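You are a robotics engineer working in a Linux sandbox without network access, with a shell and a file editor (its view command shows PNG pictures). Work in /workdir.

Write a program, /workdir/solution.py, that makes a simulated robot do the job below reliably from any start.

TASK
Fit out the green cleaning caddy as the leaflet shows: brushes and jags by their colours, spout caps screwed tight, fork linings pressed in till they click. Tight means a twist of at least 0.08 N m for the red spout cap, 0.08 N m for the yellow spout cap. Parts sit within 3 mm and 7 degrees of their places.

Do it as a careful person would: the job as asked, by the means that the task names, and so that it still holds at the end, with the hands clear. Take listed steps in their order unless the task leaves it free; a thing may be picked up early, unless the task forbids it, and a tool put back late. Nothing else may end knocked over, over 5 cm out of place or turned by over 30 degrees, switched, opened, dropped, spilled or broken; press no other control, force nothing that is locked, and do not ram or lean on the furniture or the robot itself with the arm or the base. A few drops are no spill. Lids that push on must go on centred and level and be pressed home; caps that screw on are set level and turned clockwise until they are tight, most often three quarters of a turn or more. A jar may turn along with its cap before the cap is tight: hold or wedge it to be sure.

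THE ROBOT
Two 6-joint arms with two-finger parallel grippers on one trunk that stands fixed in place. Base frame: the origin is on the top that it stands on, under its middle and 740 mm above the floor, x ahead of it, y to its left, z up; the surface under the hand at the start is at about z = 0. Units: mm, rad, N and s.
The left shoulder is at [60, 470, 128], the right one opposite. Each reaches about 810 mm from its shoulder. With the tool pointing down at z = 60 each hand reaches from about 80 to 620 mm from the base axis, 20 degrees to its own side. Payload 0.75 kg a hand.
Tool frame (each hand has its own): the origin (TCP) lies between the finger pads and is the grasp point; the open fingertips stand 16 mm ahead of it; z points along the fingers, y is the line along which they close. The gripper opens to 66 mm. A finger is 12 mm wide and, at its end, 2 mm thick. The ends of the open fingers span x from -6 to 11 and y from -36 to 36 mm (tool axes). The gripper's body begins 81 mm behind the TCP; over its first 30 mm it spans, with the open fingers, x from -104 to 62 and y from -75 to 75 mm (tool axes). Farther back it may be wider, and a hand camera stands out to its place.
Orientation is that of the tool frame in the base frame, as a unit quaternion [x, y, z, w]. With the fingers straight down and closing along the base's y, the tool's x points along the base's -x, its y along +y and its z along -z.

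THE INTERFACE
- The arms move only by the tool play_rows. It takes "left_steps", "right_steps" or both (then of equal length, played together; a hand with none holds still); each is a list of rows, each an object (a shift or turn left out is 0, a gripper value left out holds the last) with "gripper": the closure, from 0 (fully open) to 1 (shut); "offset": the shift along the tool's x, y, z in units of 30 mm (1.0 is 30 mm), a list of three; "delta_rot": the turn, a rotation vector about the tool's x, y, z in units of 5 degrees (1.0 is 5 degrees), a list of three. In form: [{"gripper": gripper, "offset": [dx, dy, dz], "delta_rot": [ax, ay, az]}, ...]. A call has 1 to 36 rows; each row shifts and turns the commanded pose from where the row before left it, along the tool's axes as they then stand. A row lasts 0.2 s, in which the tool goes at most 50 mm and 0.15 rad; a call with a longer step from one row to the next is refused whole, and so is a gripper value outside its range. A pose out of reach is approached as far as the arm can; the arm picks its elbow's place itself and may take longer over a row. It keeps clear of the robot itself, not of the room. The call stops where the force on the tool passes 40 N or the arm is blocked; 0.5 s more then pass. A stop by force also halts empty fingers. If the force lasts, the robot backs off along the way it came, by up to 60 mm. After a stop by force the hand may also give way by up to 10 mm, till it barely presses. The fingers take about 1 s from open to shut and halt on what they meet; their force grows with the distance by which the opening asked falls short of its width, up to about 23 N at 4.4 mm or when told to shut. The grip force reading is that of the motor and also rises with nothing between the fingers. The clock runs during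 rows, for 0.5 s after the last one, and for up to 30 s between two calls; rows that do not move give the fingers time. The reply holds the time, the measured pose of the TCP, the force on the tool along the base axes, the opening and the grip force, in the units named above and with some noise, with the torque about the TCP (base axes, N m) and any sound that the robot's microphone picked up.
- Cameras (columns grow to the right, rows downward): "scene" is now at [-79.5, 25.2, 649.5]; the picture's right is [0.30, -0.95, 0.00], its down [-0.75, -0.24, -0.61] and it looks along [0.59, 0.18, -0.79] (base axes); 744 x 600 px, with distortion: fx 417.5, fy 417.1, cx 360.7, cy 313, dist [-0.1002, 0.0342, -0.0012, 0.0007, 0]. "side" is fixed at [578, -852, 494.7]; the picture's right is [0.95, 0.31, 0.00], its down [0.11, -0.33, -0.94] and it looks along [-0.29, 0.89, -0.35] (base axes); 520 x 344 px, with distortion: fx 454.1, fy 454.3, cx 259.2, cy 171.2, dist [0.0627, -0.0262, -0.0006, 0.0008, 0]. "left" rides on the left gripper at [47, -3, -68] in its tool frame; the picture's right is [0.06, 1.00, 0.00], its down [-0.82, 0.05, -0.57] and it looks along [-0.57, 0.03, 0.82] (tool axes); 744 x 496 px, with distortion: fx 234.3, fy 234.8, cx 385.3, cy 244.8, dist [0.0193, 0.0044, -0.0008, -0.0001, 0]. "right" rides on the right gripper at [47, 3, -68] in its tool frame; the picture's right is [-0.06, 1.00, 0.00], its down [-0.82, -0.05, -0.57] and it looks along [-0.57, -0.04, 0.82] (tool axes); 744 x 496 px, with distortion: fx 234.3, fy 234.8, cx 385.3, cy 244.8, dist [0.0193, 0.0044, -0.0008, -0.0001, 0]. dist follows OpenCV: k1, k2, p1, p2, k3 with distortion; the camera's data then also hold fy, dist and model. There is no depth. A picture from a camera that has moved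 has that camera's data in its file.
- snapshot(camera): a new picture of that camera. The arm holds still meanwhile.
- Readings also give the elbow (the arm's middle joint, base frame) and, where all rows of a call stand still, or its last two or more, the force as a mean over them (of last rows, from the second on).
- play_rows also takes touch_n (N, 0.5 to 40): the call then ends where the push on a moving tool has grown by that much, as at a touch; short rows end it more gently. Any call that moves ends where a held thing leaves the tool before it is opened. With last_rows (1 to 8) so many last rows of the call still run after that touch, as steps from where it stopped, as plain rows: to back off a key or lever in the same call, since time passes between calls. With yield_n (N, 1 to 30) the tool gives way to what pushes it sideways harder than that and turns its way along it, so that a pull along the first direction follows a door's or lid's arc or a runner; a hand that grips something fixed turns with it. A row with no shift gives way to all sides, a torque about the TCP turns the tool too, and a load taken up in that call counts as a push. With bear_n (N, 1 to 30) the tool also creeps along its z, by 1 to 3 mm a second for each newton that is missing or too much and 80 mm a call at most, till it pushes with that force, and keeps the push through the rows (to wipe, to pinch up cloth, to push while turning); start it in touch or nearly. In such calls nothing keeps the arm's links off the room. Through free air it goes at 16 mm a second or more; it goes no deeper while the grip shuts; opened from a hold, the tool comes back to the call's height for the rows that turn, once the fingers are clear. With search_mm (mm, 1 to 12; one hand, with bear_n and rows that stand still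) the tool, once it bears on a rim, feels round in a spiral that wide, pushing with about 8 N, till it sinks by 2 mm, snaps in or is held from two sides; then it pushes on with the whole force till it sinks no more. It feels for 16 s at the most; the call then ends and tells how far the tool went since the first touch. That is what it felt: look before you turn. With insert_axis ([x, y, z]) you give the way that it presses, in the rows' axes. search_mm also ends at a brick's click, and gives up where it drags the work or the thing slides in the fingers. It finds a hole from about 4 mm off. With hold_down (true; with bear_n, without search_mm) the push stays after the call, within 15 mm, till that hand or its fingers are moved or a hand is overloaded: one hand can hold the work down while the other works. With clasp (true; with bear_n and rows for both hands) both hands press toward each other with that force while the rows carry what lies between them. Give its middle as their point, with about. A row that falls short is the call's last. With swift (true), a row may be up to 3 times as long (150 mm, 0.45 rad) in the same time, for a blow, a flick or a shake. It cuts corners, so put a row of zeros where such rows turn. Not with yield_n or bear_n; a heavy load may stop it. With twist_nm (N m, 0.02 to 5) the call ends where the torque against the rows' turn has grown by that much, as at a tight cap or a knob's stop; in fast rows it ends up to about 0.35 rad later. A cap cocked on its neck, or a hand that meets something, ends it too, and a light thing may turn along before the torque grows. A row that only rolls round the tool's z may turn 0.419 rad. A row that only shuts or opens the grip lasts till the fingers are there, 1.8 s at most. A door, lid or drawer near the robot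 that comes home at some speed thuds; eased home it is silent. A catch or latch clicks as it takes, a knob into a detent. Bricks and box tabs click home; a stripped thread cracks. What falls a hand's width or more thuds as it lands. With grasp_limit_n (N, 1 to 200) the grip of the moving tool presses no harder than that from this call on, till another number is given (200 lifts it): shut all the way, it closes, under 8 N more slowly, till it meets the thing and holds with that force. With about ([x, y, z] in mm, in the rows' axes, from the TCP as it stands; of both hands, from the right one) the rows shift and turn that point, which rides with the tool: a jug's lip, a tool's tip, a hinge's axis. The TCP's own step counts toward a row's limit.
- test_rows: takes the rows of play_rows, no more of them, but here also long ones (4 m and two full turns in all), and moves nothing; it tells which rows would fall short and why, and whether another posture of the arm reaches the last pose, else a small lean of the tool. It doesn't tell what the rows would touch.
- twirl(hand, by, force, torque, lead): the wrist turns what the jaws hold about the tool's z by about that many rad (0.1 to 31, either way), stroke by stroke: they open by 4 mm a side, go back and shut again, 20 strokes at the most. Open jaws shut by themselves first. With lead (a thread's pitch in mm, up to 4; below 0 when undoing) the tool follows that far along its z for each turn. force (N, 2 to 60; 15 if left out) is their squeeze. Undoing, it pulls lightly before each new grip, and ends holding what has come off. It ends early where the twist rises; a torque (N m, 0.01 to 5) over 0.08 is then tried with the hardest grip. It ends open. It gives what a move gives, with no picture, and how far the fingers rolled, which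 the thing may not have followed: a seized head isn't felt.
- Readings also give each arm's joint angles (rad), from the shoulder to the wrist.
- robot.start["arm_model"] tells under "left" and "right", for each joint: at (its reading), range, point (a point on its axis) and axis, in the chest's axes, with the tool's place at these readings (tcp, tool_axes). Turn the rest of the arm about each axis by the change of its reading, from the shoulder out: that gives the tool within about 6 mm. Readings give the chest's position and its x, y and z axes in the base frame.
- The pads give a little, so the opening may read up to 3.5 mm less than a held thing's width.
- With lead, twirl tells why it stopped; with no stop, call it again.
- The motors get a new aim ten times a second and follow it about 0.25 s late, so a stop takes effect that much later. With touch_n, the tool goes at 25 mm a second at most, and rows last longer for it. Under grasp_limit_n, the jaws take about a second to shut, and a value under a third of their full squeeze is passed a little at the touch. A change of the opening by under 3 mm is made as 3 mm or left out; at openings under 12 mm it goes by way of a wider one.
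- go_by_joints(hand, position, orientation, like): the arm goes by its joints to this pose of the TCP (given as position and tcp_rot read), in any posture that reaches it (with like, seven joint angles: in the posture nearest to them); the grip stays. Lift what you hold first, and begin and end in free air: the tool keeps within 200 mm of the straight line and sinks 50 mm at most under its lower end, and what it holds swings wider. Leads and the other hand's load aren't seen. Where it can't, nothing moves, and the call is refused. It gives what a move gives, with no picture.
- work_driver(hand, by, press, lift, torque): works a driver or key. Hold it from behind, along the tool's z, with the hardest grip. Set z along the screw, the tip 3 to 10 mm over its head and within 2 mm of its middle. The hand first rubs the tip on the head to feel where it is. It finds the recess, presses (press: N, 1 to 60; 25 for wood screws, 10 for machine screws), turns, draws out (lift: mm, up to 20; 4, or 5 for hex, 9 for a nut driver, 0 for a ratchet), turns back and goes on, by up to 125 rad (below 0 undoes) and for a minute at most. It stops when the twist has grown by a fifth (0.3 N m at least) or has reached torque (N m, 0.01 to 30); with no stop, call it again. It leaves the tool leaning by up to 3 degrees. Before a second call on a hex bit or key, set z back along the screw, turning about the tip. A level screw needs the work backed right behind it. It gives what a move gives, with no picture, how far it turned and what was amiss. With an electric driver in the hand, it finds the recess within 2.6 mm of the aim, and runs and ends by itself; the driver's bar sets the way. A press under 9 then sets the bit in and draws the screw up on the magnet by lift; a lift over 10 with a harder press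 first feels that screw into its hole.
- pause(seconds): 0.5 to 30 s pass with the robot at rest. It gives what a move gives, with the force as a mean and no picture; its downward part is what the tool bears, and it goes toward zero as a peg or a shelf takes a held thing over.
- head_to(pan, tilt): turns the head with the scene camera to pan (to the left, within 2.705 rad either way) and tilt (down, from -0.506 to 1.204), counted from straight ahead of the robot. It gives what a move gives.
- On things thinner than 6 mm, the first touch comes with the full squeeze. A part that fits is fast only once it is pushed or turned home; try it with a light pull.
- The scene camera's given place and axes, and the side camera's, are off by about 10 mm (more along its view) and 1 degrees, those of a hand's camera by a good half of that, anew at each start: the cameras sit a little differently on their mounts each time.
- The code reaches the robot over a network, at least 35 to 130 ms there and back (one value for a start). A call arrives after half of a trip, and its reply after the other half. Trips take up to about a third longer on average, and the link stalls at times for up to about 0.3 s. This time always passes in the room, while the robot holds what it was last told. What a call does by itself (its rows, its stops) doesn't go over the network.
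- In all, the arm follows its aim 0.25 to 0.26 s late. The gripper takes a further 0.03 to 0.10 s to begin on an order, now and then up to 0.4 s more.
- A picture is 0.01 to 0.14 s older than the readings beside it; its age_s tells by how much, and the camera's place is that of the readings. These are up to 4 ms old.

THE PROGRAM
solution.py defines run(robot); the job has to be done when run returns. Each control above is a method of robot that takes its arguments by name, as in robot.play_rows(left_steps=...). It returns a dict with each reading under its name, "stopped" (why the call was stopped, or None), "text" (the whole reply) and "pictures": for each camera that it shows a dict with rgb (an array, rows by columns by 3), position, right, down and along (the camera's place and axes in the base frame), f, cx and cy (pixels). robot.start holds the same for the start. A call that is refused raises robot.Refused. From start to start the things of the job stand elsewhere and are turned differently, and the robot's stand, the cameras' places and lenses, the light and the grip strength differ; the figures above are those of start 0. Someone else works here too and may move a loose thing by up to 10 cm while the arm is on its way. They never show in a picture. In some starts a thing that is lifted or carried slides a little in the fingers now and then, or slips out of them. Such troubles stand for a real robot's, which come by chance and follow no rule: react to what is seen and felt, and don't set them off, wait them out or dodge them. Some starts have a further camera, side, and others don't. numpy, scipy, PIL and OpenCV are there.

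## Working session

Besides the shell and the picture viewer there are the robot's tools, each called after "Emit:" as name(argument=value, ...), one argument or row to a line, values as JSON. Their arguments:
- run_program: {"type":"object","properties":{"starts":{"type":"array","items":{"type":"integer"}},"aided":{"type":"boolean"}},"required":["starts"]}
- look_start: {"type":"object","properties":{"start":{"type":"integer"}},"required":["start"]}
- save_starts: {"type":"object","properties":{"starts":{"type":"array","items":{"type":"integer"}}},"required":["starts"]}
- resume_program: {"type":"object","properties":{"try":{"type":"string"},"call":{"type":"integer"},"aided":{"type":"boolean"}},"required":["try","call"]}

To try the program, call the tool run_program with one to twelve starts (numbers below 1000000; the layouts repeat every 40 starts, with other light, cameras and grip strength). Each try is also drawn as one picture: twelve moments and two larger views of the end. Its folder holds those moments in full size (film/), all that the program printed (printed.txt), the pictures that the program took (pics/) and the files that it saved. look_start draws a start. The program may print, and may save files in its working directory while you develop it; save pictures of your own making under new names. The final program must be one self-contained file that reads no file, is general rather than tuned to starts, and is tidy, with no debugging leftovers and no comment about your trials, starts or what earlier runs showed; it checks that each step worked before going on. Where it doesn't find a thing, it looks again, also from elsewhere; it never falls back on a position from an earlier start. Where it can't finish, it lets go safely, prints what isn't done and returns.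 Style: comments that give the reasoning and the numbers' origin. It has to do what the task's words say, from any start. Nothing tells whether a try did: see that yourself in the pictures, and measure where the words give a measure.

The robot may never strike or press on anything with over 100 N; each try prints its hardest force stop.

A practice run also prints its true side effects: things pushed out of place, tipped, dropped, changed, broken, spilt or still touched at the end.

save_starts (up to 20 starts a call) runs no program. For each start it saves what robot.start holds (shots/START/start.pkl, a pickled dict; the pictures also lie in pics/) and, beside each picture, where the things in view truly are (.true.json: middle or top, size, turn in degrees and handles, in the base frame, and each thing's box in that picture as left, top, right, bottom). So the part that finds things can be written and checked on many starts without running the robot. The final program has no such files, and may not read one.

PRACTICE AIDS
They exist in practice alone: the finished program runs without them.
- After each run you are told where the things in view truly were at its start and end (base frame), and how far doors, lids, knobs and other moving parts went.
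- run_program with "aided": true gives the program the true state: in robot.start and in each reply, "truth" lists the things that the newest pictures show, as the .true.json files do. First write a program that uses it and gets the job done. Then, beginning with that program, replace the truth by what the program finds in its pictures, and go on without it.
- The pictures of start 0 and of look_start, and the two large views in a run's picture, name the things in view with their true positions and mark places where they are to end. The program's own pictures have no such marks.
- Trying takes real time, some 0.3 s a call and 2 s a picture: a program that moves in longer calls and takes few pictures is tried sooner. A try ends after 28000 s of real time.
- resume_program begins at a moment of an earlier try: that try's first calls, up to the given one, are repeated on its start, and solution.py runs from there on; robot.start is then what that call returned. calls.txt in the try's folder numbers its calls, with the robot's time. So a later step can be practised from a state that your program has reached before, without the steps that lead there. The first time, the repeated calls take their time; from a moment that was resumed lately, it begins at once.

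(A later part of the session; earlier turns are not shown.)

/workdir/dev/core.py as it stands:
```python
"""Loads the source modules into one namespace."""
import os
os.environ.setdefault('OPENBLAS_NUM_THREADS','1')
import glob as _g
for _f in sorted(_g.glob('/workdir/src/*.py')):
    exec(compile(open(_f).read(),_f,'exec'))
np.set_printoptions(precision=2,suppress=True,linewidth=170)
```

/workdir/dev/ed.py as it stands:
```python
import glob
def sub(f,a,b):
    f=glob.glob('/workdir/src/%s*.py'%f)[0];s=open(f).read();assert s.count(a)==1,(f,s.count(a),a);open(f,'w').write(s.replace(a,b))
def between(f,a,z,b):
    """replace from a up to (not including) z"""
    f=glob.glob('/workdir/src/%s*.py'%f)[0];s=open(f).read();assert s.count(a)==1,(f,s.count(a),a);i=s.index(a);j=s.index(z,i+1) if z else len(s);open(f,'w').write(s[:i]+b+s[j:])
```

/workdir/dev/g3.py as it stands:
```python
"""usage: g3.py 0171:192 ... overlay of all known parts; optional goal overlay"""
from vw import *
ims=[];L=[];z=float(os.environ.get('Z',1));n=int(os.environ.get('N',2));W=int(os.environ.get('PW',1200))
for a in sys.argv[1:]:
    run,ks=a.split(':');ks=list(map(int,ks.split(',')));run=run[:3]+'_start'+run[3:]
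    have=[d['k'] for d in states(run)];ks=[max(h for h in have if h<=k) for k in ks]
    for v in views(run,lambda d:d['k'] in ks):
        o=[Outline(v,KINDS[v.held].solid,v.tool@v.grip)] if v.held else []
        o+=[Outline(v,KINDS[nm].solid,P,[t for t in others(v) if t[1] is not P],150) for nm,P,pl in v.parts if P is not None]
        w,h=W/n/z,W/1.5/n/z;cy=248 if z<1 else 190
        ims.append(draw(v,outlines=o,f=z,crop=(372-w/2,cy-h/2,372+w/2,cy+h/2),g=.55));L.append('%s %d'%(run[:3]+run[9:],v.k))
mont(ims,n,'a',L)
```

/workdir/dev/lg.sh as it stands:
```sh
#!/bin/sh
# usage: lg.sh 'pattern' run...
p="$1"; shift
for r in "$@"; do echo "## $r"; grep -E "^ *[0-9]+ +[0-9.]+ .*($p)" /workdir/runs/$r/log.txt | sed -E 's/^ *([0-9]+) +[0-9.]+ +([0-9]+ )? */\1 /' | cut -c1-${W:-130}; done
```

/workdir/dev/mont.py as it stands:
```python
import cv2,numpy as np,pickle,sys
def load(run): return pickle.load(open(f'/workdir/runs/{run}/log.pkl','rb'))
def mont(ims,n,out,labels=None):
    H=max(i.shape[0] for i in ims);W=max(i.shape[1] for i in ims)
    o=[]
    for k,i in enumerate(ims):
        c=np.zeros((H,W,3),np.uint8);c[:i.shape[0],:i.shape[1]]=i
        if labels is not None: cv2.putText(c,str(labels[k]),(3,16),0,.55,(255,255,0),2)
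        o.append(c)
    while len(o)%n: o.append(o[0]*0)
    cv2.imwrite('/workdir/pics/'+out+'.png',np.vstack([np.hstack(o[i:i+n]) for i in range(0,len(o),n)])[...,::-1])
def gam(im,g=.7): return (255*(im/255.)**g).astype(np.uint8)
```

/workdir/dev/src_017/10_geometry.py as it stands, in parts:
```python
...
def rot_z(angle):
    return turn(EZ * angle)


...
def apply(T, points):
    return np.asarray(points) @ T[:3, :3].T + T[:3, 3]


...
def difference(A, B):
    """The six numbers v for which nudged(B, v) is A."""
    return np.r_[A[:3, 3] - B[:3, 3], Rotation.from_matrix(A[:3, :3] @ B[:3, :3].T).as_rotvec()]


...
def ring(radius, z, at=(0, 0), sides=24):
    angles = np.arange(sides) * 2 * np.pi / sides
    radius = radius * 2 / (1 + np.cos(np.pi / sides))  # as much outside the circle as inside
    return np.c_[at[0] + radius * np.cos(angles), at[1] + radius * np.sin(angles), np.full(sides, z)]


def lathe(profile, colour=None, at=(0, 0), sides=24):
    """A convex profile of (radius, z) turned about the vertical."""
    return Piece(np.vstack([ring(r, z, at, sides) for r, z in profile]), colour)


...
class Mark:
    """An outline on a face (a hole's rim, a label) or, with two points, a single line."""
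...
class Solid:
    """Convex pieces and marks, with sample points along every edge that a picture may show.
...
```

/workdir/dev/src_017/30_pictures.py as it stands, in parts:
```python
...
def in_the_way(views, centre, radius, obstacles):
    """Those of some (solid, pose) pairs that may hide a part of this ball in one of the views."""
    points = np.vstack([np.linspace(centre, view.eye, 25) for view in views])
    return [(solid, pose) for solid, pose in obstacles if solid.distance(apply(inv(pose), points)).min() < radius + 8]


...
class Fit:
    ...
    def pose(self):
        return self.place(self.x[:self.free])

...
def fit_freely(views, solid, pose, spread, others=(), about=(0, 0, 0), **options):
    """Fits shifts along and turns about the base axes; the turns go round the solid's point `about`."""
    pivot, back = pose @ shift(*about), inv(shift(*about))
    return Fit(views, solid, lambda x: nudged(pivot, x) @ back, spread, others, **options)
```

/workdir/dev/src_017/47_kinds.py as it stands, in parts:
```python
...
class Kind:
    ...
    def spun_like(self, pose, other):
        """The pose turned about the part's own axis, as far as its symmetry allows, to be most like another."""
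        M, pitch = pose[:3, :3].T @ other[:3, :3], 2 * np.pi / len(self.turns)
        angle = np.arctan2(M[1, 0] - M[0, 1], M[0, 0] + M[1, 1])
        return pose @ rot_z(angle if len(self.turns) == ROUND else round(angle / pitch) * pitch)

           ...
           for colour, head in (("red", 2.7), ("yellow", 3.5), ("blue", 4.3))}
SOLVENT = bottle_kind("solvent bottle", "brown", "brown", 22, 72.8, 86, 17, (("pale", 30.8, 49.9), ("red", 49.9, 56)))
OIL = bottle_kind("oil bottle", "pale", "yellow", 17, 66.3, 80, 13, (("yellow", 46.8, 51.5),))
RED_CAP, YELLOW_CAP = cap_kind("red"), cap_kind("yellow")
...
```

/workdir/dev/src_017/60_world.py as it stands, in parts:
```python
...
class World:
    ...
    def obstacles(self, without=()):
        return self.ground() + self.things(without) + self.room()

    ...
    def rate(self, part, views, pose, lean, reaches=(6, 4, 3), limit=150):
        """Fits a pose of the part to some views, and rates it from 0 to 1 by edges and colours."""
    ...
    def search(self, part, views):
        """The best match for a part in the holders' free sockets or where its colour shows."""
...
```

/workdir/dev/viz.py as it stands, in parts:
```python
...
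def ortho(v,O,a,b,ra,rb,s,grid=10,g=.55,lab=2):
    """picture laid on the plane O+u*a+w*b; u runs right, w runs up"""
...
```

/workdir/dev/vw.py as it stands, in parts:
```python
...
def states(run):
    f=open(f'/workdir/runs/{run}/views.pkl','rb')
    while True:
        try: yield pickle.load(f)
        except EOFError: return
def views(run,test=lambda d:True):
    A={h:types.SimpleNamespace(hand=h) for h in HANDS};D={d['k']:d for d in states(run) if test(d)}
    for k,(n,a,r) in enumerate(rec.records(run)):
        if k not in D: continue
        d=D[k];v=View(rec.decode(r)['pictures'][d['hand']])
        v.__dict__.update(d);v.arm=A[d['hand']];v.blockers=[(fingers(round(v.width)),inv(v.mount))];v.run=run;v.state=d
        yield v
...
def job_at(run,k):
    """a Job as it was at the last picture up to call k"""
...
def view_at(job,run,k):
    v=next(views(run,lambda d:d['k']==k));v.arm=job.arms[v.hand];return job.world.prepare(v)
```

View /workdir/pics/a.png

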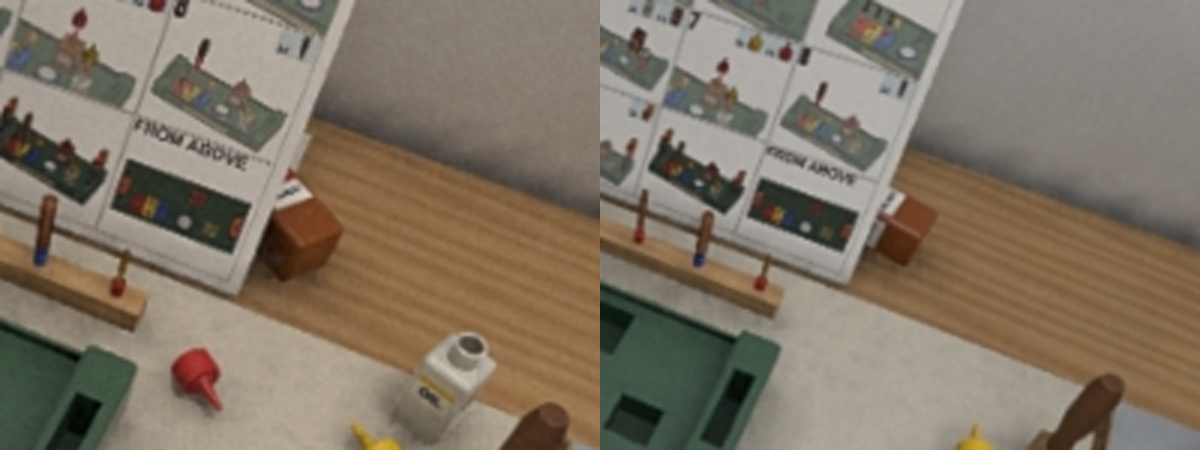

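```bash
cd /workdir/dev; sed -n '/^def ortho/,/^def /p;/^def mont/,/^def /p' viz.py | head -40; W=140 ./lg.sh "inspect.*\|===== .* bottle" 017_start0 017_start1 017_start2 017_start5 017_start6 017_start8 | grep -A1 "bottle\|##" | grep -v "^--" | head -50
```

```text
def ortho(v,O,a,b,ra,rb,s,grid=10,g=.55,lab=2):
    """picture laid on the plane O+u*a+w*b; u runs right, w runs up"""
    u=np.arange(ra[0],ra[1],1/s);w=np.arange(rb[1],rb[0],-1/s)
    P=np.asarray(O,float)+u[None,:,None]*np.asarray(a)+w[:,None,None]*np.asarray(b);uv=v.project(P).astype(np.float32)
    im=cv2.remap(gam(v.rgb,g),uv[...,0],uv[...,1],cv2.INTER_CUBIC);o=im.copy()
    for k in range(int(np.ceil(ra[0]/grid)),int(ra[1]/grid)+1):
        x=int(round((k*grid-ra[0])*s));cv2.line(o,(x,0),(x,len(w)),(0,255,255) if k else (255,0,0))
        if k%lab==0: cv2.putText(im,'%g'%(k*grid),(x-8,10),0,.35,(0,0,255));cv2.putText(o,'%g'%(k*grid),(x-8,10),0,.35,(0,0,255))
    for k in range(int(np.ceil(rb[0]/grid)),int(rb[1]/grid)+1):
        y=int(round((rb[1]-k*grid)*s));cv2.line(o,(0,y),(len(u),y),(0,255,255) if k else (255,0,0))
        if k%lab==0: cv2.putText(im,'%g'%(k*grid),(0,y+3),0,.35,(0,0,255));cv2.putText(o,'%g'%(k*grid),(0,y+3),0,.35,(0,0,255))
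    return cv2.addWeighted(im,.7,o,.3,0)
## 017_start0
## 017_start1
## 017_start2
## 017_start5
## 017_start6
## 017_start8
```

```bash
cd /workdir/dev; cat lg.sh; sed -n '/^def mont/,/^def /p' viz.py | head; grep -n "def mont" *.py; cat > l1.py <<'E'
from vw import *
ims=[];L=[]
for name,half in(('solvent bottle',22),('oil bottle',17)):
  for s in (0,2,5,6,8,9):
    run='017_start%d'%s;best=None
    # views where the bottle is fitted: rate by how squarely a face is seen
    for d in states(run):
        P=[P for n,P,pl in d['parts'] if n==name and pl]
        if not P or d['held']: continue
        job=None;C=d.get('caddy');P=P[0];eye=d['camera'][:3,3]
        for q in range(4):
            Q=P@rot_z(q*np.pi/2);c=apply(Q,(half,0,50));r=eye-c;dist=np.linalg.norm(r);cosv=r@Q[:3,0]/dist
            u=apply(inv(d['camera']),c)
            if u[2]>0 and abs(u[0])<u[2] and abs(u[1])<0.7*u[2] and (best is None or cosv/dist>best[0]): best=(cosv/dist,d['k'],Q,dist,cosv)
    if not best: continue
    v=next(views(run,lambda d:d['k']==best[1]));Q=best[2]
    ims.append(ortho(v,apply(Q,(half,0,0)),Q[:3,1],Q[:3,2],(-33,33),(15,95),3));L.append('%d %d d%d c%.1f'%(s,best[1],best[3],best[4]))
mont(ims,6,'a',L)
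E
python3 l1.py
```

```text
#!/bin/sh
# usage: lg.sh 'pattern' run...
p="$1"; shift
for r in "$@"; do echo "## $r"; grep -E "^ *[0-9]+ +[0-9.]+ .*($p)" /workdir/runs/$r/log.txt | sed -E 's/^ *([0-9]+) +[0-9.]+ +([0-9]+ )? */\1 /' | cut -c1-${W:-130}; done
mont.py:3:def mont(ims,n,out,labels=None):
```

View /workdir/pics/a.png

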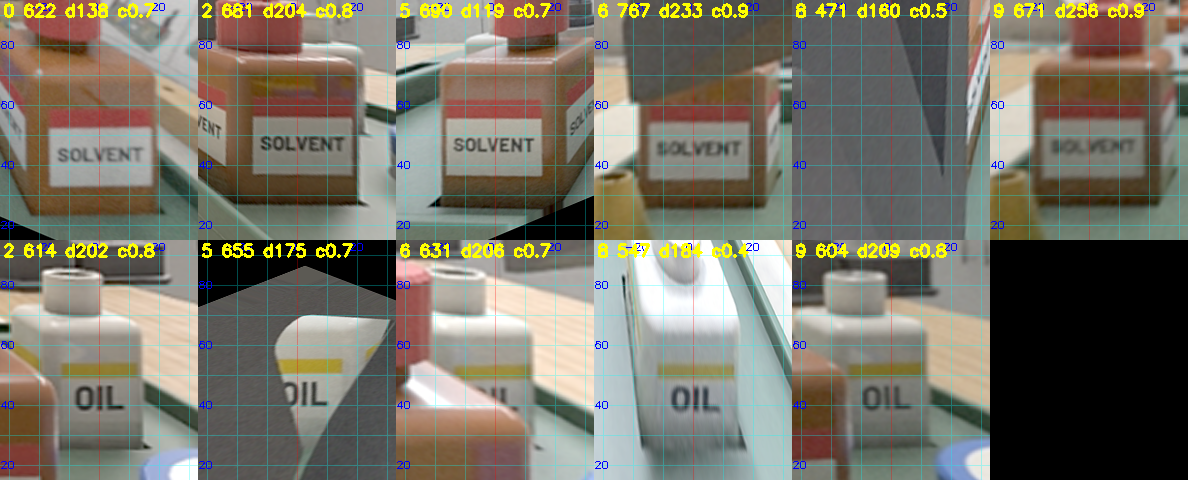

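```bash
cd /workdir/dev; sed -e "s/if n==name and pl\]/if n==name and not pl and P is not None and P[2,2]>0.99 and P[2,3]<14]/; s/(-33,33),(15,95),3/(-28,28),(-6,92),3.5/; s/(0,2,5,6,8,9)/(0,1,2,4,5,9)/; s/if u\[2\]>0 and/if dist>95 and u[1]<0.1*u[2] and u[2]>0 and/" l1.py > l2.py; python3 l2.py
```

```text
(no output)
```

View /workdir/pics/a.png

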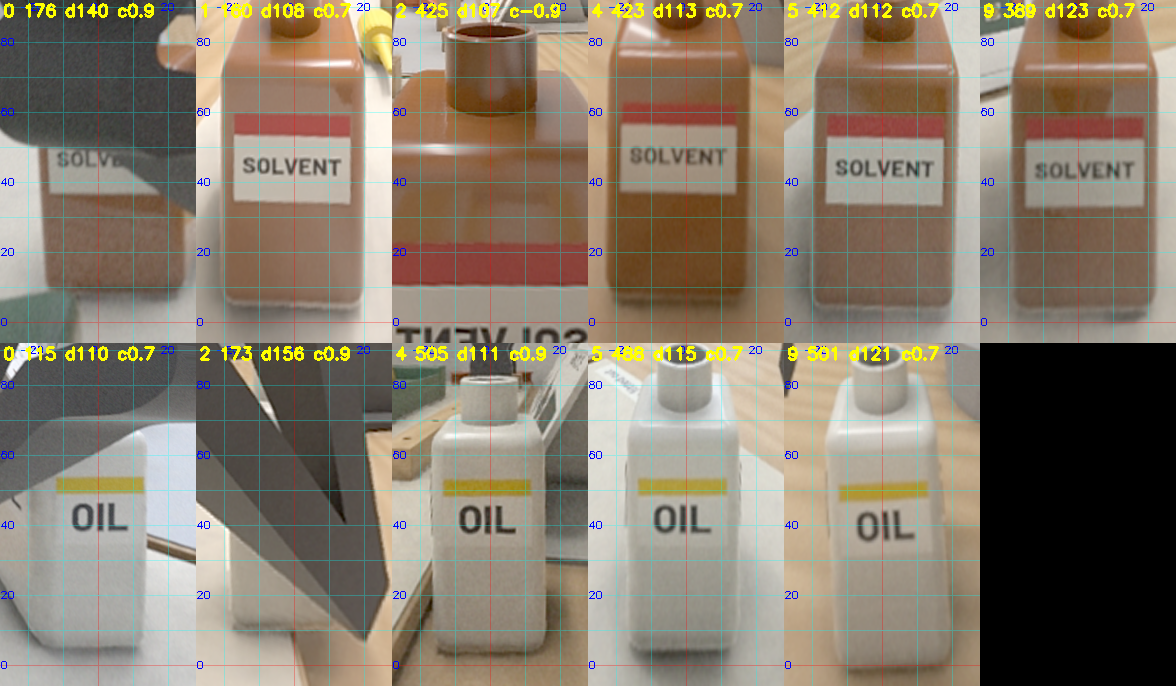

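```bash
cd /workdir/dev; sed -n '/^class Fit/,/^def in_the_way/p;/^def fit_freely/,/^$/p' ../src/30_pictures.py | head -90; cat > l3.py <<'E'
from vw import *
from core import *
import pickle
out=[]
for name in('solvent bottle','oil bottle'):
  for s in range(10):
    run='017_start%d'%s;S=list(states(run));c=[]
    for d,e in zip(S,S[1:]):
        P=[(P,pl) for n,P,pl in e['parts'] if n==name and P is not None]
        if not P or d['held']: continue
        P,pl=P[0];m=apply(P,(0,0,50));u=apply(inv(d['camera']),m);dist=np.linalg.norm(u)
        if 85<dist<170 and abs(u[0])<0.8*u[2] and -0.75*u[2]<u[1]<0.15*u[2]: c.append((dist,d['k'],P,pl,e))
    c=sorted(c,key=lambda x:x[0]);c=[x for x in c if not x[3]][:2]+[x for x in c if x[3]][:1]
    for dist,k,P,pl,e in c:
        job=job_at(run,k);v=view_at(job,run,k);part=next(p for p in job.world.parts if p.kind.name==name)
        oth=in_the_way([v],apply(P,(0,0,40)),70,job.world.obstacles([part]));v.arm=None;v.state=None
        out.append((name,s,k,bool(pl),v,P,oth))
print(len(out))
import time
def score(name,solid):
    r=[]
    for n,s,k,pl,v,P,oth in out:
        if n==name:
            f=fit_freely([v],solid,P,(4,4,4,.03,.03,.05),oth,solid.centre,reaches=(6,4,3,2),limit=300);r.append(f.support)
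    return np.mean(r)
def bs(colour, half, shoulder, top, lh, bands,bevel,neck):
    marks=[Mark(ring(neck-1.9,top),EZ)]
    for q in range(4):
        R=rot_z(q*np.pi/2)
        for band,low,high in bands: marks.append(Mark(apply(R,[(half,-lh,low),(half,lh,low),(half,lh,high),(half,-lh,high)]),R[:3,0],band))
    return Solid([box((-half,half),(-half,half),(0,shoulder),colour,bevel=bevel),lathe([(neck,shoulder-1),(neck,top)],colour)],marks,rounded=True)
for name,x,mk in(('solvent bottle',dict(d=0,sh=72.8,half=22,bevel=3.2,lh=17,h=19.1,neck=9.7),lambda x:bs('brown',x['half'],x['sh'],86,x['lh'],(('pale',49.9+x['d']-x['h'],49.9+x['d']),('red',49.9+x['d'],56+x['d'])),x['bevel'],x['neck'])),
    ('oil bottle',dict(d=0,sh=66.3,half=17,bevel=3.2,lh=13,neck=9.7),lambda x:bs('pale',x['half'],x['sh'],80,x['lh'],(('yellow',46.8+x['d'],51.5+x['d']),),x['bevel'],x['neck']))):
  for key in list(x)+['d','sh']:
    vals=x[key]+np.array([-1,0,1,2,3,4] if key=='d' and x[key]==0 else [-1.2,-.6,0,.6,1.2]);sc=[score(name,mk({**x,key:v})) for v in vals]
    print(name,key,' '.join('%.1f:%.3f'%p for p in zip(vals,sc)),flush=True)
    if key!='half': x[key]=vals[np.argmax(sc)]
E
time python3 l3.py
```

```text
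class Fit:
    """The pose place(x) of a solid that best explains the edges in some views.

    `spread` is the expected size of each parameter, and `search` is how many pixels the first
    guess may be off. The first view counts as exact; each other one may be off by a pixel or two,
    the less the more alike the arm's postures were.
    The solid may also look a little stouter or slimmer than it is drawn here. One edge sample
    scatters by 0.3 px, but neighbours err together, so `noise` is more where the guess is good.
    """

    SIZE_SLACK = 0.2  # mm

    def __init__(self, views, solid, place, spread, others=(), search=0, reaches=(6, 4, 3), limit=400, noise=0.5):
        self.place, self.free, self.noise = place, len(spread), noise
        slacks = [min(2, 0.5 + 4 * np.abs(view.q - views[0].q).max()) if view.arm is views[0].arm else 2 for view in views[1:]]
        self.spread = np.r_[spread, self.SIZE_SLACK, np.repeat(slacks, 2)]
        self.x = np.zeros(len(self.spread))
        self.information = np.zeros((len(self.x), len(self.x)))
        for reach in ([0] if search else []) + list(reaches):
            outlines = [Outline(view, solid, self.pose, others, limit) for view in views]
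            self.outlines = {k: outline for k, outline in enumerate(outlines) if len(outline.uv) >= 6}
            if not self.outlines:
                self.support, self.count = 0.0, 0
                break
            if reach == 0:
                wanted = np.concatenate([o.across @ o.best_shift(search) for o in self.outlines.values()])
                self._solve(wanted[:, None], np.ones((len(wanted), 1)), [np.inf] * 2, 0.05)
                continue
            for outline in self.outlines.values():
                outline.scan(reach + 1)
            offsets, weights = map(np.vstack, zip(*(outline.peaks() for outline in self.outlines.values())))
            self._solve(offsets, weights, np.geomspace(reach * 0.7, max(0.6, reach * 0.2), 4), 1.0)

    @property
    def pose(self):
        return self.place(self.x[:self.free])

    @property
    def covariance(self):
        return np.linalg.inv(self.information + np.diag(self.spread ** -2.0))[:self.free, :self.free]

    @property
    def slips(self):
        return np.r_[0, 0, self.x[self.free + 1:]].reshape(-1, 2)

    def _misses(self, x):
        pose, swell, slips = self.place(x[:self.free]), x[self.free], np.r_[0, 0, x[self.free + 1:]].reshape(-1, 2)
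        return np.concatenate([outline.misses(pose) + outline.swelling * swell + outline.across @ slips[k]
                               for k, outline in self.outlines.items()])

    def _solve(self, offsets, weights, scales, trust):
        """Gauss-Newton steps; each sample follows the likeliest edge within a shrinking scale."""
        now = self._misses(self.x)
        slopes = np.array([(self._misses(self.x + d) - now) / d.sum() for d in np.diag(self.spread * 0.01)]).T
        rows, prior = np.arange(len(now)), np.diag(self.spread ** -2.0)
        for scale in scales:
            likely = weights * np.exp(-0.5 * ((offsets - now[:, None]) / scale) ** 2)
            choice = likely.argmax(1)
            weight = likely[rows, choice] * trust / self.noise ** 2
            self.information = slopes.T @ (slopes * weight[:, None])
            pull = slopes.T @ (weight * (offsets[rows, choice] - now)) - prior @ self.x
            change = np.linalg.solve(self.information + prior, pull)
            self.x, now = self.x + change, now + slopes @ change
        self.hits = (weights * (np.abs(offsets - now[:, None]) < 1.0)).max(1)
        self.support, self.count = self.hits.mean(), len(now)


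def fit_freely(views, solid, pose, spread, others=(), about=(0, 0, 0), **options):
def fit_freely(views, solid, pose, spread, others=(), about=(0, 0, 0), **options):
    """Fits shifts along and turns about the base axes; the turns go round the solid's point `about`."""
    """Fits shifts along and turns about the base axes; the turns go round the solid's point `about`."""
    pivot, back = pose @ shift(*about), inv(shift(*about))
    pivot, back = pose @ shift(*about), inv(shift(*about))
    return Fit(views, solid, lambda x: nudged(pivot, x) @ back, spread, others, **options)
    return Fit(views, solid, lambda x: nudged(pivot, x) @ back, spread, others, **options)
44
solvent bottle d -1.0:0.747 0.0:0.779 1.0:0.816 2.0:0.815 3.0:0.811 4.0:0.790
solvent bottle sh 71.6:0.816 72.2:0.830 72.8:0.816 73.4:0.798 74.0:0.792
solvent bottle half 20.8:0.711 21.4:0.768 22.0:0.830 22.6:0.779 23.2:0.676
solvent bottle bevel 2.0:0.795 2.6:0.813 3.2:0.830 3.8:0.795 4.4:0.765
solvent bottle lh 15.8:0.756 16.4:0.790 17.0:0.830 17.6:0.806 18.2:0.764
solvent bottle h 17.9:0.796 18.5:0.811 19.1:0.830 19.7:0.818 20.3:0.799
solvent bottle neck 8.5:0.719 9.1:0.768 9.7:0.830 10.3:0.761 10.9:0.740
solvent bottle d -0.2:0.778 0.4:0.804 1.0:0.830 1.6:0.829 2.2:0.818
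solvent bottle sh 71.0:0.797 71.6:0.816 72.2:0.830 72.8:0.816 73.4:0.795
oil bottle d -1.0:0.814 0.0:0.810 1.0:0.802 2.0:0.783 3.0:0.764 4.0:0.785
oil bottle sh 65.1:0.783 65.7:0.805 66.3:0.814 66.9:0.811 67.5:0.801
oil bottle half 15.8:0.618 16.4:0.714 17.0:0.814 17.6:0.770 18.2:0.640
oil bottle bevel 2.0:0.762 2.6:0.798 3.2:0.814 3.8:0.778 4.4:0.741
oil bottle lh 11.8:0.803 12.4:0.801 13.0:0.814 13.6:0.812 14.2:0.796
oil bottle neck 8.5:0.599 9.1:0.693 9.7:0.814 10.3:0.708 10.9:0.698
oil bottle d -2.2:0.768 -1.6:0.794 -1.0:0.814 -0.4:0.818 0.2:0.811
oil bottle sh 65.1:0.792 65.7:0.808 66.3:0.818 66.9:0.811 67.5:0.803
real	0m23.811s
user	0m23.484s
sys	0m0.292s
```

```bash
cd /workdir/dev; cat > e.py <<'E'
from ed import *
sub('47','22, 72.8, 86, 17, (("pale", 30.8, 49.9), ("red", 49.9, 56)))','22, 72.3, 86, 17, (("pale", 32.3, 51.4), ("red", 51.4, 57.5)))')
sub('47','(("yellow", 46.8, 51.5),)','(("yellow", 46.4, 51.1),)')
E
python3 e.py; cat > i2.py <<'E'
from vw import *
from core import *
import re,sys
R=sys.argv[1]
for run in sorted(r for r in os.listdir('/workdir/runs') if r.startswith(R)):
    place=None
    for line in open(f'/workdir/runs/{run}/log.txt'):
        m=re.search(r'===== (.*)',line)
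        if m: place=m.group(1).strip()
        if ' inspect ' in line:
            k=int(line.split()[0]);job=job_at(run,k);k=[d['k'] for d in states(run) if d['k']<=k][-1];v=view_at(job,run,k);W=job.world;pl=job.PL[place]
            g=job.goal(pl);part=min([p for p in W.parts if p.kind is pl.kind and p.pose is not None],key=lambda p:np.linalg.norm(p.pose[:3,3]-g[:3,3]))
            goal=pl.kind.spun_like(g,part.pose)
            a=W.rate(part,[v],goal,LEVEL,(4,3),250);b=W.rate(part,[v],goal,LOOSE,(8,6,4,3),250)
            f=lambda m:'%.2f %4.1f %4.1f'%(m.score,np.linalg.norm(difference(m.pose,goal)[:3]),np.degrees(np.linalg.norm(difference(m.pose,goal)[3:5])))
            bad=min(a.score,b.score)<0.62 or np.linalg.norm(difference(b.pose,goal)[:3])>3 or np.linalg.norm(difference(b.pose,goal)[3:5])>3*DEG
            if bad: print(run[9:],k,place.ljust(15),f(a),'|',f(b),'z%.1f'%difference(b.pose,goal)[2],flush=True)
E
time python3 i2.py 017
```

```text
0 371 yellow jag      0.69  1.0  0.8 | 0.73  1.8  3.6 z0.9
0 472 yellow brush    0.83  3.1  0.5 | 0.82  3.8  0.8 z3.3
0 622 red cap         0.95  1.1  2.9 | 0.95  1.5  4.1 z-0.6
0 839 left lining     0.95  2.9  0.8 | 0.95  3.3  1.1 z-2.1
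1 300 red cap         0.86  3.0  0.7 | 0.83  2.5  3.1 z1.8
1 578 left lining     0.93  3.4  1.0 | 0.94  3.8  1.2 z-2.1
1 698 right lining    0.97  4.1  2.2 | 0.96  4.8  2.4 z-2.3
2 377 yellow brush    0.80  3.1  1.2 | 0.81  4.1  2.0 z3.7
2 614 red cap         0.77  7.0  1.1 | 0.94  2.6  4.7 z2.1
3 318 tip block       0.43  4.6  1.3 | 0.46  9.2  8.4 z9.2
3 359 brass guide     0.93  0.5  0.4 | 0.88  4.7  1.6 z0.5
3 511 left fork       0.86  3.5  1.4 | 0.85  3.8  1.5 z0.3
4 704 red cap         0.92  2.8  3.0 | 0.93  4.3  3.8 z1.5
4 1164 yellow cap      0.49  1.7  0.7 | 0.66  2.0  9.7 z-1.6
4 1204 yellow cap      0.49  1.7  1.3 | 0.77  2.7  1.9 z1.1
5 150 brass guide     0.86  1.7  0.7 | 0.87  1.7  3.3 z0.2
5 406 blue brush      0.76  2.8  0.8 | 0.83  4.2  2.2 z3.7
5 690 red cap         0.80  1.0  1.0 | 0.94  1.2  4.7 z1.2
6 218 red jag         0.69  3.0  1.7 | 0.70  3.1  4.0 z-0.2
6 347 yellow brush    0.79  3.4  0.8 | 0.77  4.3  1.3 z4.1
6 380 blue brush      0.83  3.7  1.1 | 0.84  4.4  1.4 z4.2
6 631 red cap         0.86  5.1  2.9 | 0.95  2.5  3.8 z0.8
7 397 blue brush      0.83  3.6  1.1 | 0.78  3.1  1.4 z3.0
7 628 right fork      0.66  2.6  1.3 | 0.68  3.3  1.6 z0.2
8 394 blue brush      0.87  3.0  0.0 | 0.86  3.0  0.1 z3.0
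8 543 red cap         0.95  1.5  3.1 | 0.96  2.2  3.8 z0.5
9 353 yellow brush    0.79  2.9  0.3 | 0.81  3.9  1.0 z3.7
9 604 red cap         0.78  1.4  0.8 | 0.96  4.7  1.3 z2.0
9 859 left lining     0.94  2.9  1.0 | 0.94  3.4  1.3 z-2.3
real	0m24.608s
user	0m23.862s
sys	0m0.732s
```

```bash
cd /workdir/dev; W=230 ./lg.sh "." 017_start2 | awk '$1>=668 && $1<=700' | cut -c1-230 | head -30; W=200 ./lg.sh "SETBACK\|SHORT\|=====" 017_start7 | tail -5;  W=200 ./lg.sh "SETBACK|SHORT|=====|STOP" 017_start7 | awk '$1>=620' | head -14
```

```text
668 feel r0.0 level 15.5 [-0.75  1.1  15.07] [0.7 0.4 1.5]
669 feel r0.0 level 13.2 [-0.58  0.97 11.78] [-1.9  1.1  0.8]
670 feel r0.0 level 10.3 [-0.72  1.06  9.84] [0.8 0.2 0.8]
671 feel r0.0 level 7.4 [-0.05  1.02  7.7 ] [-1.4  1.1  2.1]
672 feel r0.0 level 5.7 [-0.37  0.81  3.74] [-1.8  0.5 -0.5]
673 feel r0.0 level 2.2 [-0.43  0.79  2.97] [ 0.5 -0.3  0.4]
674 feel r1.0 level 0.6 [-1.39  0.61  0.99] [ 4.4 -1.5 -0.3]
675 feel r0.0 level -2.9 [-1.52  0.45  0.63] [ 0.7  0.7 11.9]
676 feel r1.0 level -0.9 [-1.79  0.61  0.76] [-5.1  0.1  5.2]
676 down True [-1.8 0.6 0.8 | -0.0 0.3 -0.0] [-5.1  0.1  5.2]
678 released [0.3 -0.0 -0.0 | 0.0 0.1 0.2]
681 trim 0.88 333 [ 0.8  -0.6   0.06] [-0.    0.11  0.31] 0.02
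681 inspect 0.85 [0.8 -0.1 -0.0 | -0.0 -0.3 -1.5] (352.5,294.9,75.0 t0.3 a178 y-166.1) err 0.5,0.9,-0.0 t0
681 ===== left fork
682 SHORT left hand would fall short: row 4, 5, 6 (row 4: joint 5 at its end (1 is at the shoulder); short by 11.0 mm and 0.0 rad; no clear posture reaches the last pose from here; it does with the tool turned by [0.07, -0.244, 0.
682 SETBACK the arm can't go that way
684 SHORT left hand would fall short: row 4, 5, 6 (row 4: joint 5 at its end (1 is at the shoulder); short by 11.0 mm and 0.0 rad; no clear posture reaches the last pose from here; it does with the tool turned by [0.07, -0.244, 0.
684 SETBACK the arm can't go that way
686 SHORT left hand would fall short: row 4, 5, 6 (row 4: joint 5 at its end (1 is at the shoulder); short by 11.0 mm and 0.0 rad; no clear posture reaches the last pose from here; it does with the tool turned by [0.07, -0.244, 0.
686 SETBACK the arm can't go that way
688 SHORT left hand would fall short: row 4, 5, 6 (row 4: joint 5 at its end (1 is at the shoulder); short by 11.0 mm and 0.0 rad; no clear posture reaches the last pose from here; it does with the tool turned by [0.07, -0.244, 0.
688 SETBACK the arm can't go that way
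690 SHORT left hand would fall short: row 4, 5, 6 (row 4: joint 5 at its end (1 is at the shoulder); short by 11.0 mm and 0.0 rad; no clear posture reaches the last pose from here; it does with the tool turned by [0.07, -0.244, 0.
690 SETBACK the arm can't go that way
692 SHORT left hand would fall short: row 4, 5, 6 (row 4: joint 5 at its end (1 is at the shoulder); short by 11.0 mm and 0.0 rad; no clear posture reaches the last pose from here; it does with the tool turned by [0.07, -0.244, 0.
692 SETBACK the arm can't go that way
694 SHORT left hand would fall short: row 4, 5, 6 (row 4: joint 5 at its end (1 is at the shoulder); short by 11.0 mm and 0.0 rad; no clear posture reaches the last pose from here; it does with the tool turned by [0.07, -0.244, 0.
694 SETBACK the arm can't go that way
696 SHORT left hand would fall short: row 4, 5, 6 (row 4: joint 5 at its end (1 is at the shoulder); short by 11.0 mm and 0.0 rad; no clear posture reaches the last pose from here; it does with the tool turned by [0.07, -0.244, 0.
696 SETBACK the arm can't go that way
## 017_start7
628 ===== left lining
670 SETBACK the fingers did not close on the fork lining as they should
738 ===== right lining
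773 SETBACK there is no clear way
775 SETBACK there is no clear way
777 SETBACK there is no clear way
778 SHORT left hand would fall short: row 5, 6 (row 5: the arm would meet the robot's body; short by 8.0 mm and 0.0 rad; no clear posture reaches the last pose from here; it does with the tool turned 
778 SETBACK the arm can't go that way
780 SHORT left hand would fall short: row 5, 6 (row 5: the arm would meet the robot's body; short by 8.0 mm and 0.0 rad; no clear posture reaches the last pose from here; it does with the tool turned 
780 SETBACK the arm can't go that way
782 SHORT left hand would fall short: row 5, 6, 7 (row 5: the arm would meet the robot's body; short by 8.0 mm and 0.0 rad; no clear posture reaches the last pose from here; it does with the tool turn
782 SETBACK the arm can't go that way
784 SHORT left hand would fall short: row 5, 6, 7 (row 5: the arm would meet the robot's body; short by 8.0 mm and 0.0 rad; no clear posture reaches the last pose from here; it does with the tool turn
784 SETBACK the arm can't go that way
```

```bash
cd /workdir/dev; W=150 ./lg.sh "SETBACK|=====|STOP|twirl|inspect|down|pick|carry" 017_start4 | awk '$1>=1030 && $1<1290' | cut -c1-150 | head -50;  W=150 ./lg.sh "SETBACK|=====|STOP|pick|carry|confirm" 017_start9 | awk '$1>=940' | head -20
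```

```text
1032 carry True (307.3,31.2,119.5 t0.4 a-17 y-179.5) (304.4,31.2,142.8 t0.3 a155 y-179.5)
1061 down False [-2.1 -1.4 5.0 | -0.3 -0.7 0.2] [-2.9  5.7  3.3]
1084 down True [-2.0 -2.2 -2.6 | -0.1 0.1 -0.2] [ 1.6 -4.   4.2]
1090 inspect 0.89 [-2.3 -0.3 0.2 | -0.3 2.8 -0.4] (309.3,27.3,141.0 t3.4 a2 y-180.0) err -0.7,0.3,-1.0 t0
1090 ===== yellow cap
1090 pick yellow cap right 7.3 (364.2,-152.1,35.3 t14.8 a84 y85.1) (0, 0, 10) 48.7
1096 pick yellow cap right 7.4 (357.7,-149.6,33.0 t20.2 a75 y83.6) (0, 0, 10) 48.7
1098 pick yellow cap right 8.7 (358.1,-149.3,31.8 t20.7 a66 y83.4) (0, 0, 10) 48.7
1109 carry False (130.0,-60.0,13.5 t90.0 a0 y180.0) (139.5,-60.0,24.0 t15.0 a-179 y-180.0)
1121 pick yellow cap left 5.5 (149.3,-62.3,16.7 t33.1 a175 y-0.1) (0, 0, 10) 48.7
1127 pick yellow cap left 3.5 (149.2,-62.8,18.8 t35.7 a-168 y1.1) (0, 0, 10) 48.7
1137 carry True (274.2,91.2,89.3 t1.9 a-179 y-76.0) (271.7,98.8,108.0 t56.2 a-74 y-76.0)
1159 down True [1.4 -0.5 3.8 | -0.6 0.2 -0.0] [ 0.2 -2.2  2.3]
1164 inspect 0.66 [0.8 -1.0 -1.6 | 7.6 6.1 0.8] (279.7,84.2,107.5 t8.7 a-61 y-75.8)
1164 SETBACK the yellow cap does not sit in its place
1164 pick yellow cap left 0.3 (279.4,88.4,110.6 t0.4 a-60 y-60.1) (0, 0, 10) 48.7
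1168 pick yellow cap left -0.5 (280.4,86.9,106.1 t1.2 a121 y-58.7) (0, 0, 10) 48.7
1179 carry True (274.2,91.2,89.3 t1.9 a-179 y-61.0) (274.7,89.1,109.9 t1.8 a53 y-61.0)
1199 down True [1.0 -2.0 -0.1 | -0.8 -0.3 -0.0] [ 2.4 -4.6  4.3]
1204 inspect 0.77 [2.3 -0.9 1.1 | -1.9 0.2 -4.3] (280.2,87.8,110.5 t2.5 a122 y-65.3)
1212 STOP twirl the force on the tool changed by as much as was asked; the commanded pose is now the measured one
1212 twirl 3.82 3 [7.2 -3.4 32.4 | -0.1 -0.2 -129.6] [-0.06, -0.07, 0.0] 65.5 
1220 STOP twirl the grip shut on nothing
1220 twirl 3.68 4 [7.3 -7.9 13.0 | -1.5 -0.4 -33.5] [0.08, -0.02, -0.01] 8.4 
1223 SETBACK the yellow cap does not get tight
1223 pick yellow cap left 0.3 (278.3,88.5,110.7 t2.5 a-57 y-65.0) (0, 0, 10) 48.7
1227 SETBACK the yellow cap is no longer where it was
1231 SETBACK the yellow cap can't be gripped where it lies
1231 SETBACK the yellow cap can't be gripped where it lies
940 confirm yellow cap 0.92 (288.5,-128.3,23.9 t88.1 a-142 y-142.9)
940 pick yellow cap right 8.9 (291.2,-126.7,32.0 t32.5 a37 y-142.7) (0, 0, 10) 48.7
942 confirm yellow cap 0.93 (288.7,-130.1,24.4 t88.0 a-143 y-143.5)
942 pick yellow cap right 8.8 (291.7,-128.4,32.6 t31.8 a37 y-143.0) (0, 0, 10) 48.7
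948 confirm yellow cap 0.95 (289.1,-129.5,25.8 t88.5 a-143 y-143.6)
953 carry False (115.9,74.1,13.5 t90.0 a-45 y-45.0) (128.4,61.6,21.4 t30.0 a134 y-45.0)
967 confirm yellow cap 0.93 (128.2,60.3,15.4 t83.9 a-45 y-45.9)
967 pick yellow cap right 8.9 (127.4,61.1,22.7 t36.1 a134 y-45.5) (0, 0, 10) 48.7
970 confirm yellow cap 0.92 (128.4,59.9,14.7 t85.7 a-45 y-45.8)
970 pick yellow cap right 7.8 (127.5,60.6,23.0 t34.3 a131 y-45.7) (0, 0, 10) 48.7
976 confirm yellow cap 0.89 (128.0,60.6,15.3 t86.1 a-45 y-45.9)
981 carry False (115.9,74.1,13.5 t90.0 a-45 y-45.0) (128.0,62.0,21.1 t29.9 a134 y-45.0)
992 confirm yellow cap 0.90 (129.1,61.3,15.7 t87.1 a-45 y-45.9)
992 pick yellow cap left 5.1 (126.3,64.3,25.2 t47.9 a134 y134.4) (0, 0, 10) 48.7
994 SETBACK there is no clear way
994 pick yellow cap left 5.1 (126.3,64.3,25.2 t47.9 a134 y134.4) (0, 0, 10) 48.7
994 SETBACK there is no clear way
994 pick yellow cap left 5.1 (126.3,64.3,25.2 t47.9 a134 y134.4) (0, 0, 10) 48.7
994 SETBACK there is no clear way
994 pick yellow cap left 5.1 (126.3,64.3,25.2 t47.9 a134 y134.4) (0, 0, 10) 48.7
```

```bash
cd /workdir/dev; for s in 0 1 2 3 4 5 6 7 8 9; do W=150 ./lg.sh "=====|twirl|inspect|down" 017_start$s | awk '/=====/{c=($0~/cap/)} c&&!/STOP/&&!/=====/' | awk '{ if($2=="down") printf "\n%s down z%s  ",$1,$6; else if($2=="inspect") printf "insp %s [%s %s]  ",$3,$8,$9; else printf "tw %s(%s %s %s w%s) ",$3,$5,$6,$7,$NF}'; done; echo; W=250 ./lg.sh "." 017_start4 | awk '$1>=1204 && $1<=1222'; sed -n '1209,1214p' ../runs/017_start4/calls.txt 2>/dev/null | cut -c1-300; ls ../runs/017_start4 | head
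```

```text
617 down z-0.6  insp 0.95 [3.0 -2.7]  tw 4.99([-0.5 -0.3 -2.1 w40.5) tw 4.99([-0.2 -0.2 -0.5 w41.5) tw 3.46([-0.7 -0.9 -1.5 w40.5) tw 0.47([-1.4 -0.7 0.2 w41.1) 
295 down z1.9  insp 0.83 [2.9 -1.2]  tw 4.99([-2.8 1.0 -5.2 w61.2) tw 4.99([-2.3 0.7 -1.5 w40.6) tw 3.63([-1.0 -0.3 -0.5 w41.0) tw 0.98([-0.6 0.9 0.2 w41.3) 
609 down z2.8  insp 0.94 [4.6 -0.3]  tw 4.99([-2.2 -1.3 -4.8 w60.5) tw 4.99([0.1 -0.4 -5.3 w60.9) tw 2.76([1.1 0.8 -1.2 w39.8) tw 0.00([-0.5 -0.0 -0.6 w39.8) 
659 down z3.8  
680 down z4.1  
699 down z3.2  insp 0.93 [-3.7 0.8]  tw 4.99([-0.8 -1.8 -2.2 w60.6) tw 4.99([-1.9 -0.9 -0.7 w41.2) tw 2.93([0.6 -1.7 -0.3 w40.6) tw 0.44([-0.0 -2.3 0.3 w40.9) 
1159 down z3.8  insp 0.66 [7.6 6.1]  
1199 down z-0.1  insp 0.77 [-1.9 0.2]  tw 3.82([7.2 -3.4 32.4 w65.5) tw 3.68([7.3 -7.9 13.0 w8.4) 
584 down z10.1  
601 down z9.5  
619 down z9.2  
637 down z9.8  
685 down z1.9  insp 0.94 [2.7 -3.9]  tw 4.99([-0.4 -0.2 -0.7 w40.5) tw 4.99([0.3 2.1 -2.4 w41.2) tw 3.16([-0.0 -1.0 0.3 w39.6) tw 0.96([-1.0 0.9 0.5 w40.7) 
751 down z0.1  insp 0.94 [-0.3 1.0]  tw 4.99([1.0 1.6 -0.1 w40.5) tw 4.99([1.5 2.5 -6.5 w65.5) tw 3.35([0.1 0.6 -6.3 w61.9) tw 4.99([-0.3 0.2 -0.2 w41.4) tw 0.44([0.2 -0.3 0.1 w40.9) tw 4.99([-0.2 -2.8 3.1 w40.5) tw 0.44([0.0 0.2 0.4 w40.9) tw 0.54([-0.0 -0.3 0.3 w41.2) 
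626 down z1.3  insp 0.95 [-3.4 1.7]  tw 4.99([-0.2 -2.3 -2.9 w41.0) tw 4.99([1.7 -1.7 -1.1 w40.3) tw 3.04([-0.8 -1.1 -1.3 w41.4) tw 0.35([-0.7 -1.0 -0.5 w41.0) 
698 down z0.1  insp 0.94 [-0.3 0.7]  tw 4.99([1.2 -1.5 -0.8 w41.0) tw 4.99([2.3 -0.8 -0.9 w40.3) tw 2.93([-0.3 1.2 -4.2 w65.9) tw 0.79([0.5 -0.8 0.7 w41.4) 
468 down z-2.4  insp 0.91 [2.0 -0.6]  tw 4.99([-1.9 -2.4 -3.7 w61.0) tw 4.99([-1.5 -2.2 -2.2 w41.4) tw 2.72([-1.4 -0.4 -0.7 w40.9) tw 0.30([-1.4 -0.8 0.6 w40.9) 
538 down z1.6  insp 0.96 [-0.3 -3.8]  tw 4.99([-2.3 -0.7 -2.5 w41.1) tw 4.99([-2.8 0.3 -3.6 w40.8) tw 2.72([-2.0 -0.5 -0.8 w41.5) tw 0.09([-0.5 -1.2 0.3 w41.1) 
595 down z-3.4  insp 0.94 [-0.6 -0.2]  tw 4.99([1.0 -3.2 -1.3 w41.1) tw 4.99([-0.0 -0.6 -1.0 w39.4) tw 2.88([-0.2 0.3 -0.3 w41.5) tw 0.23([1.0 -1.7 2.3 w41.5) 
599 down z2.0  insp 0.96 [-1.2 0.4]  tw 4.99([0.7 -0.9 -5.9 w59.6) tw 4.99([0.5 -1.3 -1.9 w41.2) tw 1.96([2.1 1.4 -0.6 w39.5) tw 0.09([0.2 0.4 0.7 w40.3) 
1204 trim 0.88 185 [-0.11 -0.57  0.33] [-0.19  0.15 -0.1 ] 0.02
1204 inspect 0.77 [2.3 -0.9 1.1 | -1.9 0.2 -4.3] (280.2,87.8,110.5 t2.5 a122 y-65.3)
1207 trim 0.86 191 [-0.09  0.09  0.12] [-0.23  0.31 -0.08] 0.02
1207 host 0.53 52 [ 0.17 -0.33  0.21] [ 0.08  0.24 -0.55]
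1212 STOP twirl the force on the tool changed by as much as was asked; the commanded pose is now the measured one
1212 twirl 3.82 3 [7.2 -3.4 32.4 | -0.1 -0.2 -129.6] [-0.06, -0.07, 0.0] 65.5 
1220 STOP twirl the grip shut on nothing
1220 twirl 3.68 4 [7.3 -7.9 13.0 | -1.5 -0.4 -33.5] [0.08, -0.02, -0.01] 8.4 
1209 1490.5 s play_rows
1210 1491.5 s play_rows
1211 1492.4 s play_rows
1212 1549.1 s twirl
1213 1549.9 s go_by_joints
1214 1550.0 s test_rows
calls.txt
film
film.png
log.txt
pics
printed.txt
rec.pkl
solution.py
views.pkl
```

```bash
cd /workdir/dev; Z=1.3 N=3 python3 g3.py 0174:1164,1204,1209,1227
```

```text
(no output)
```

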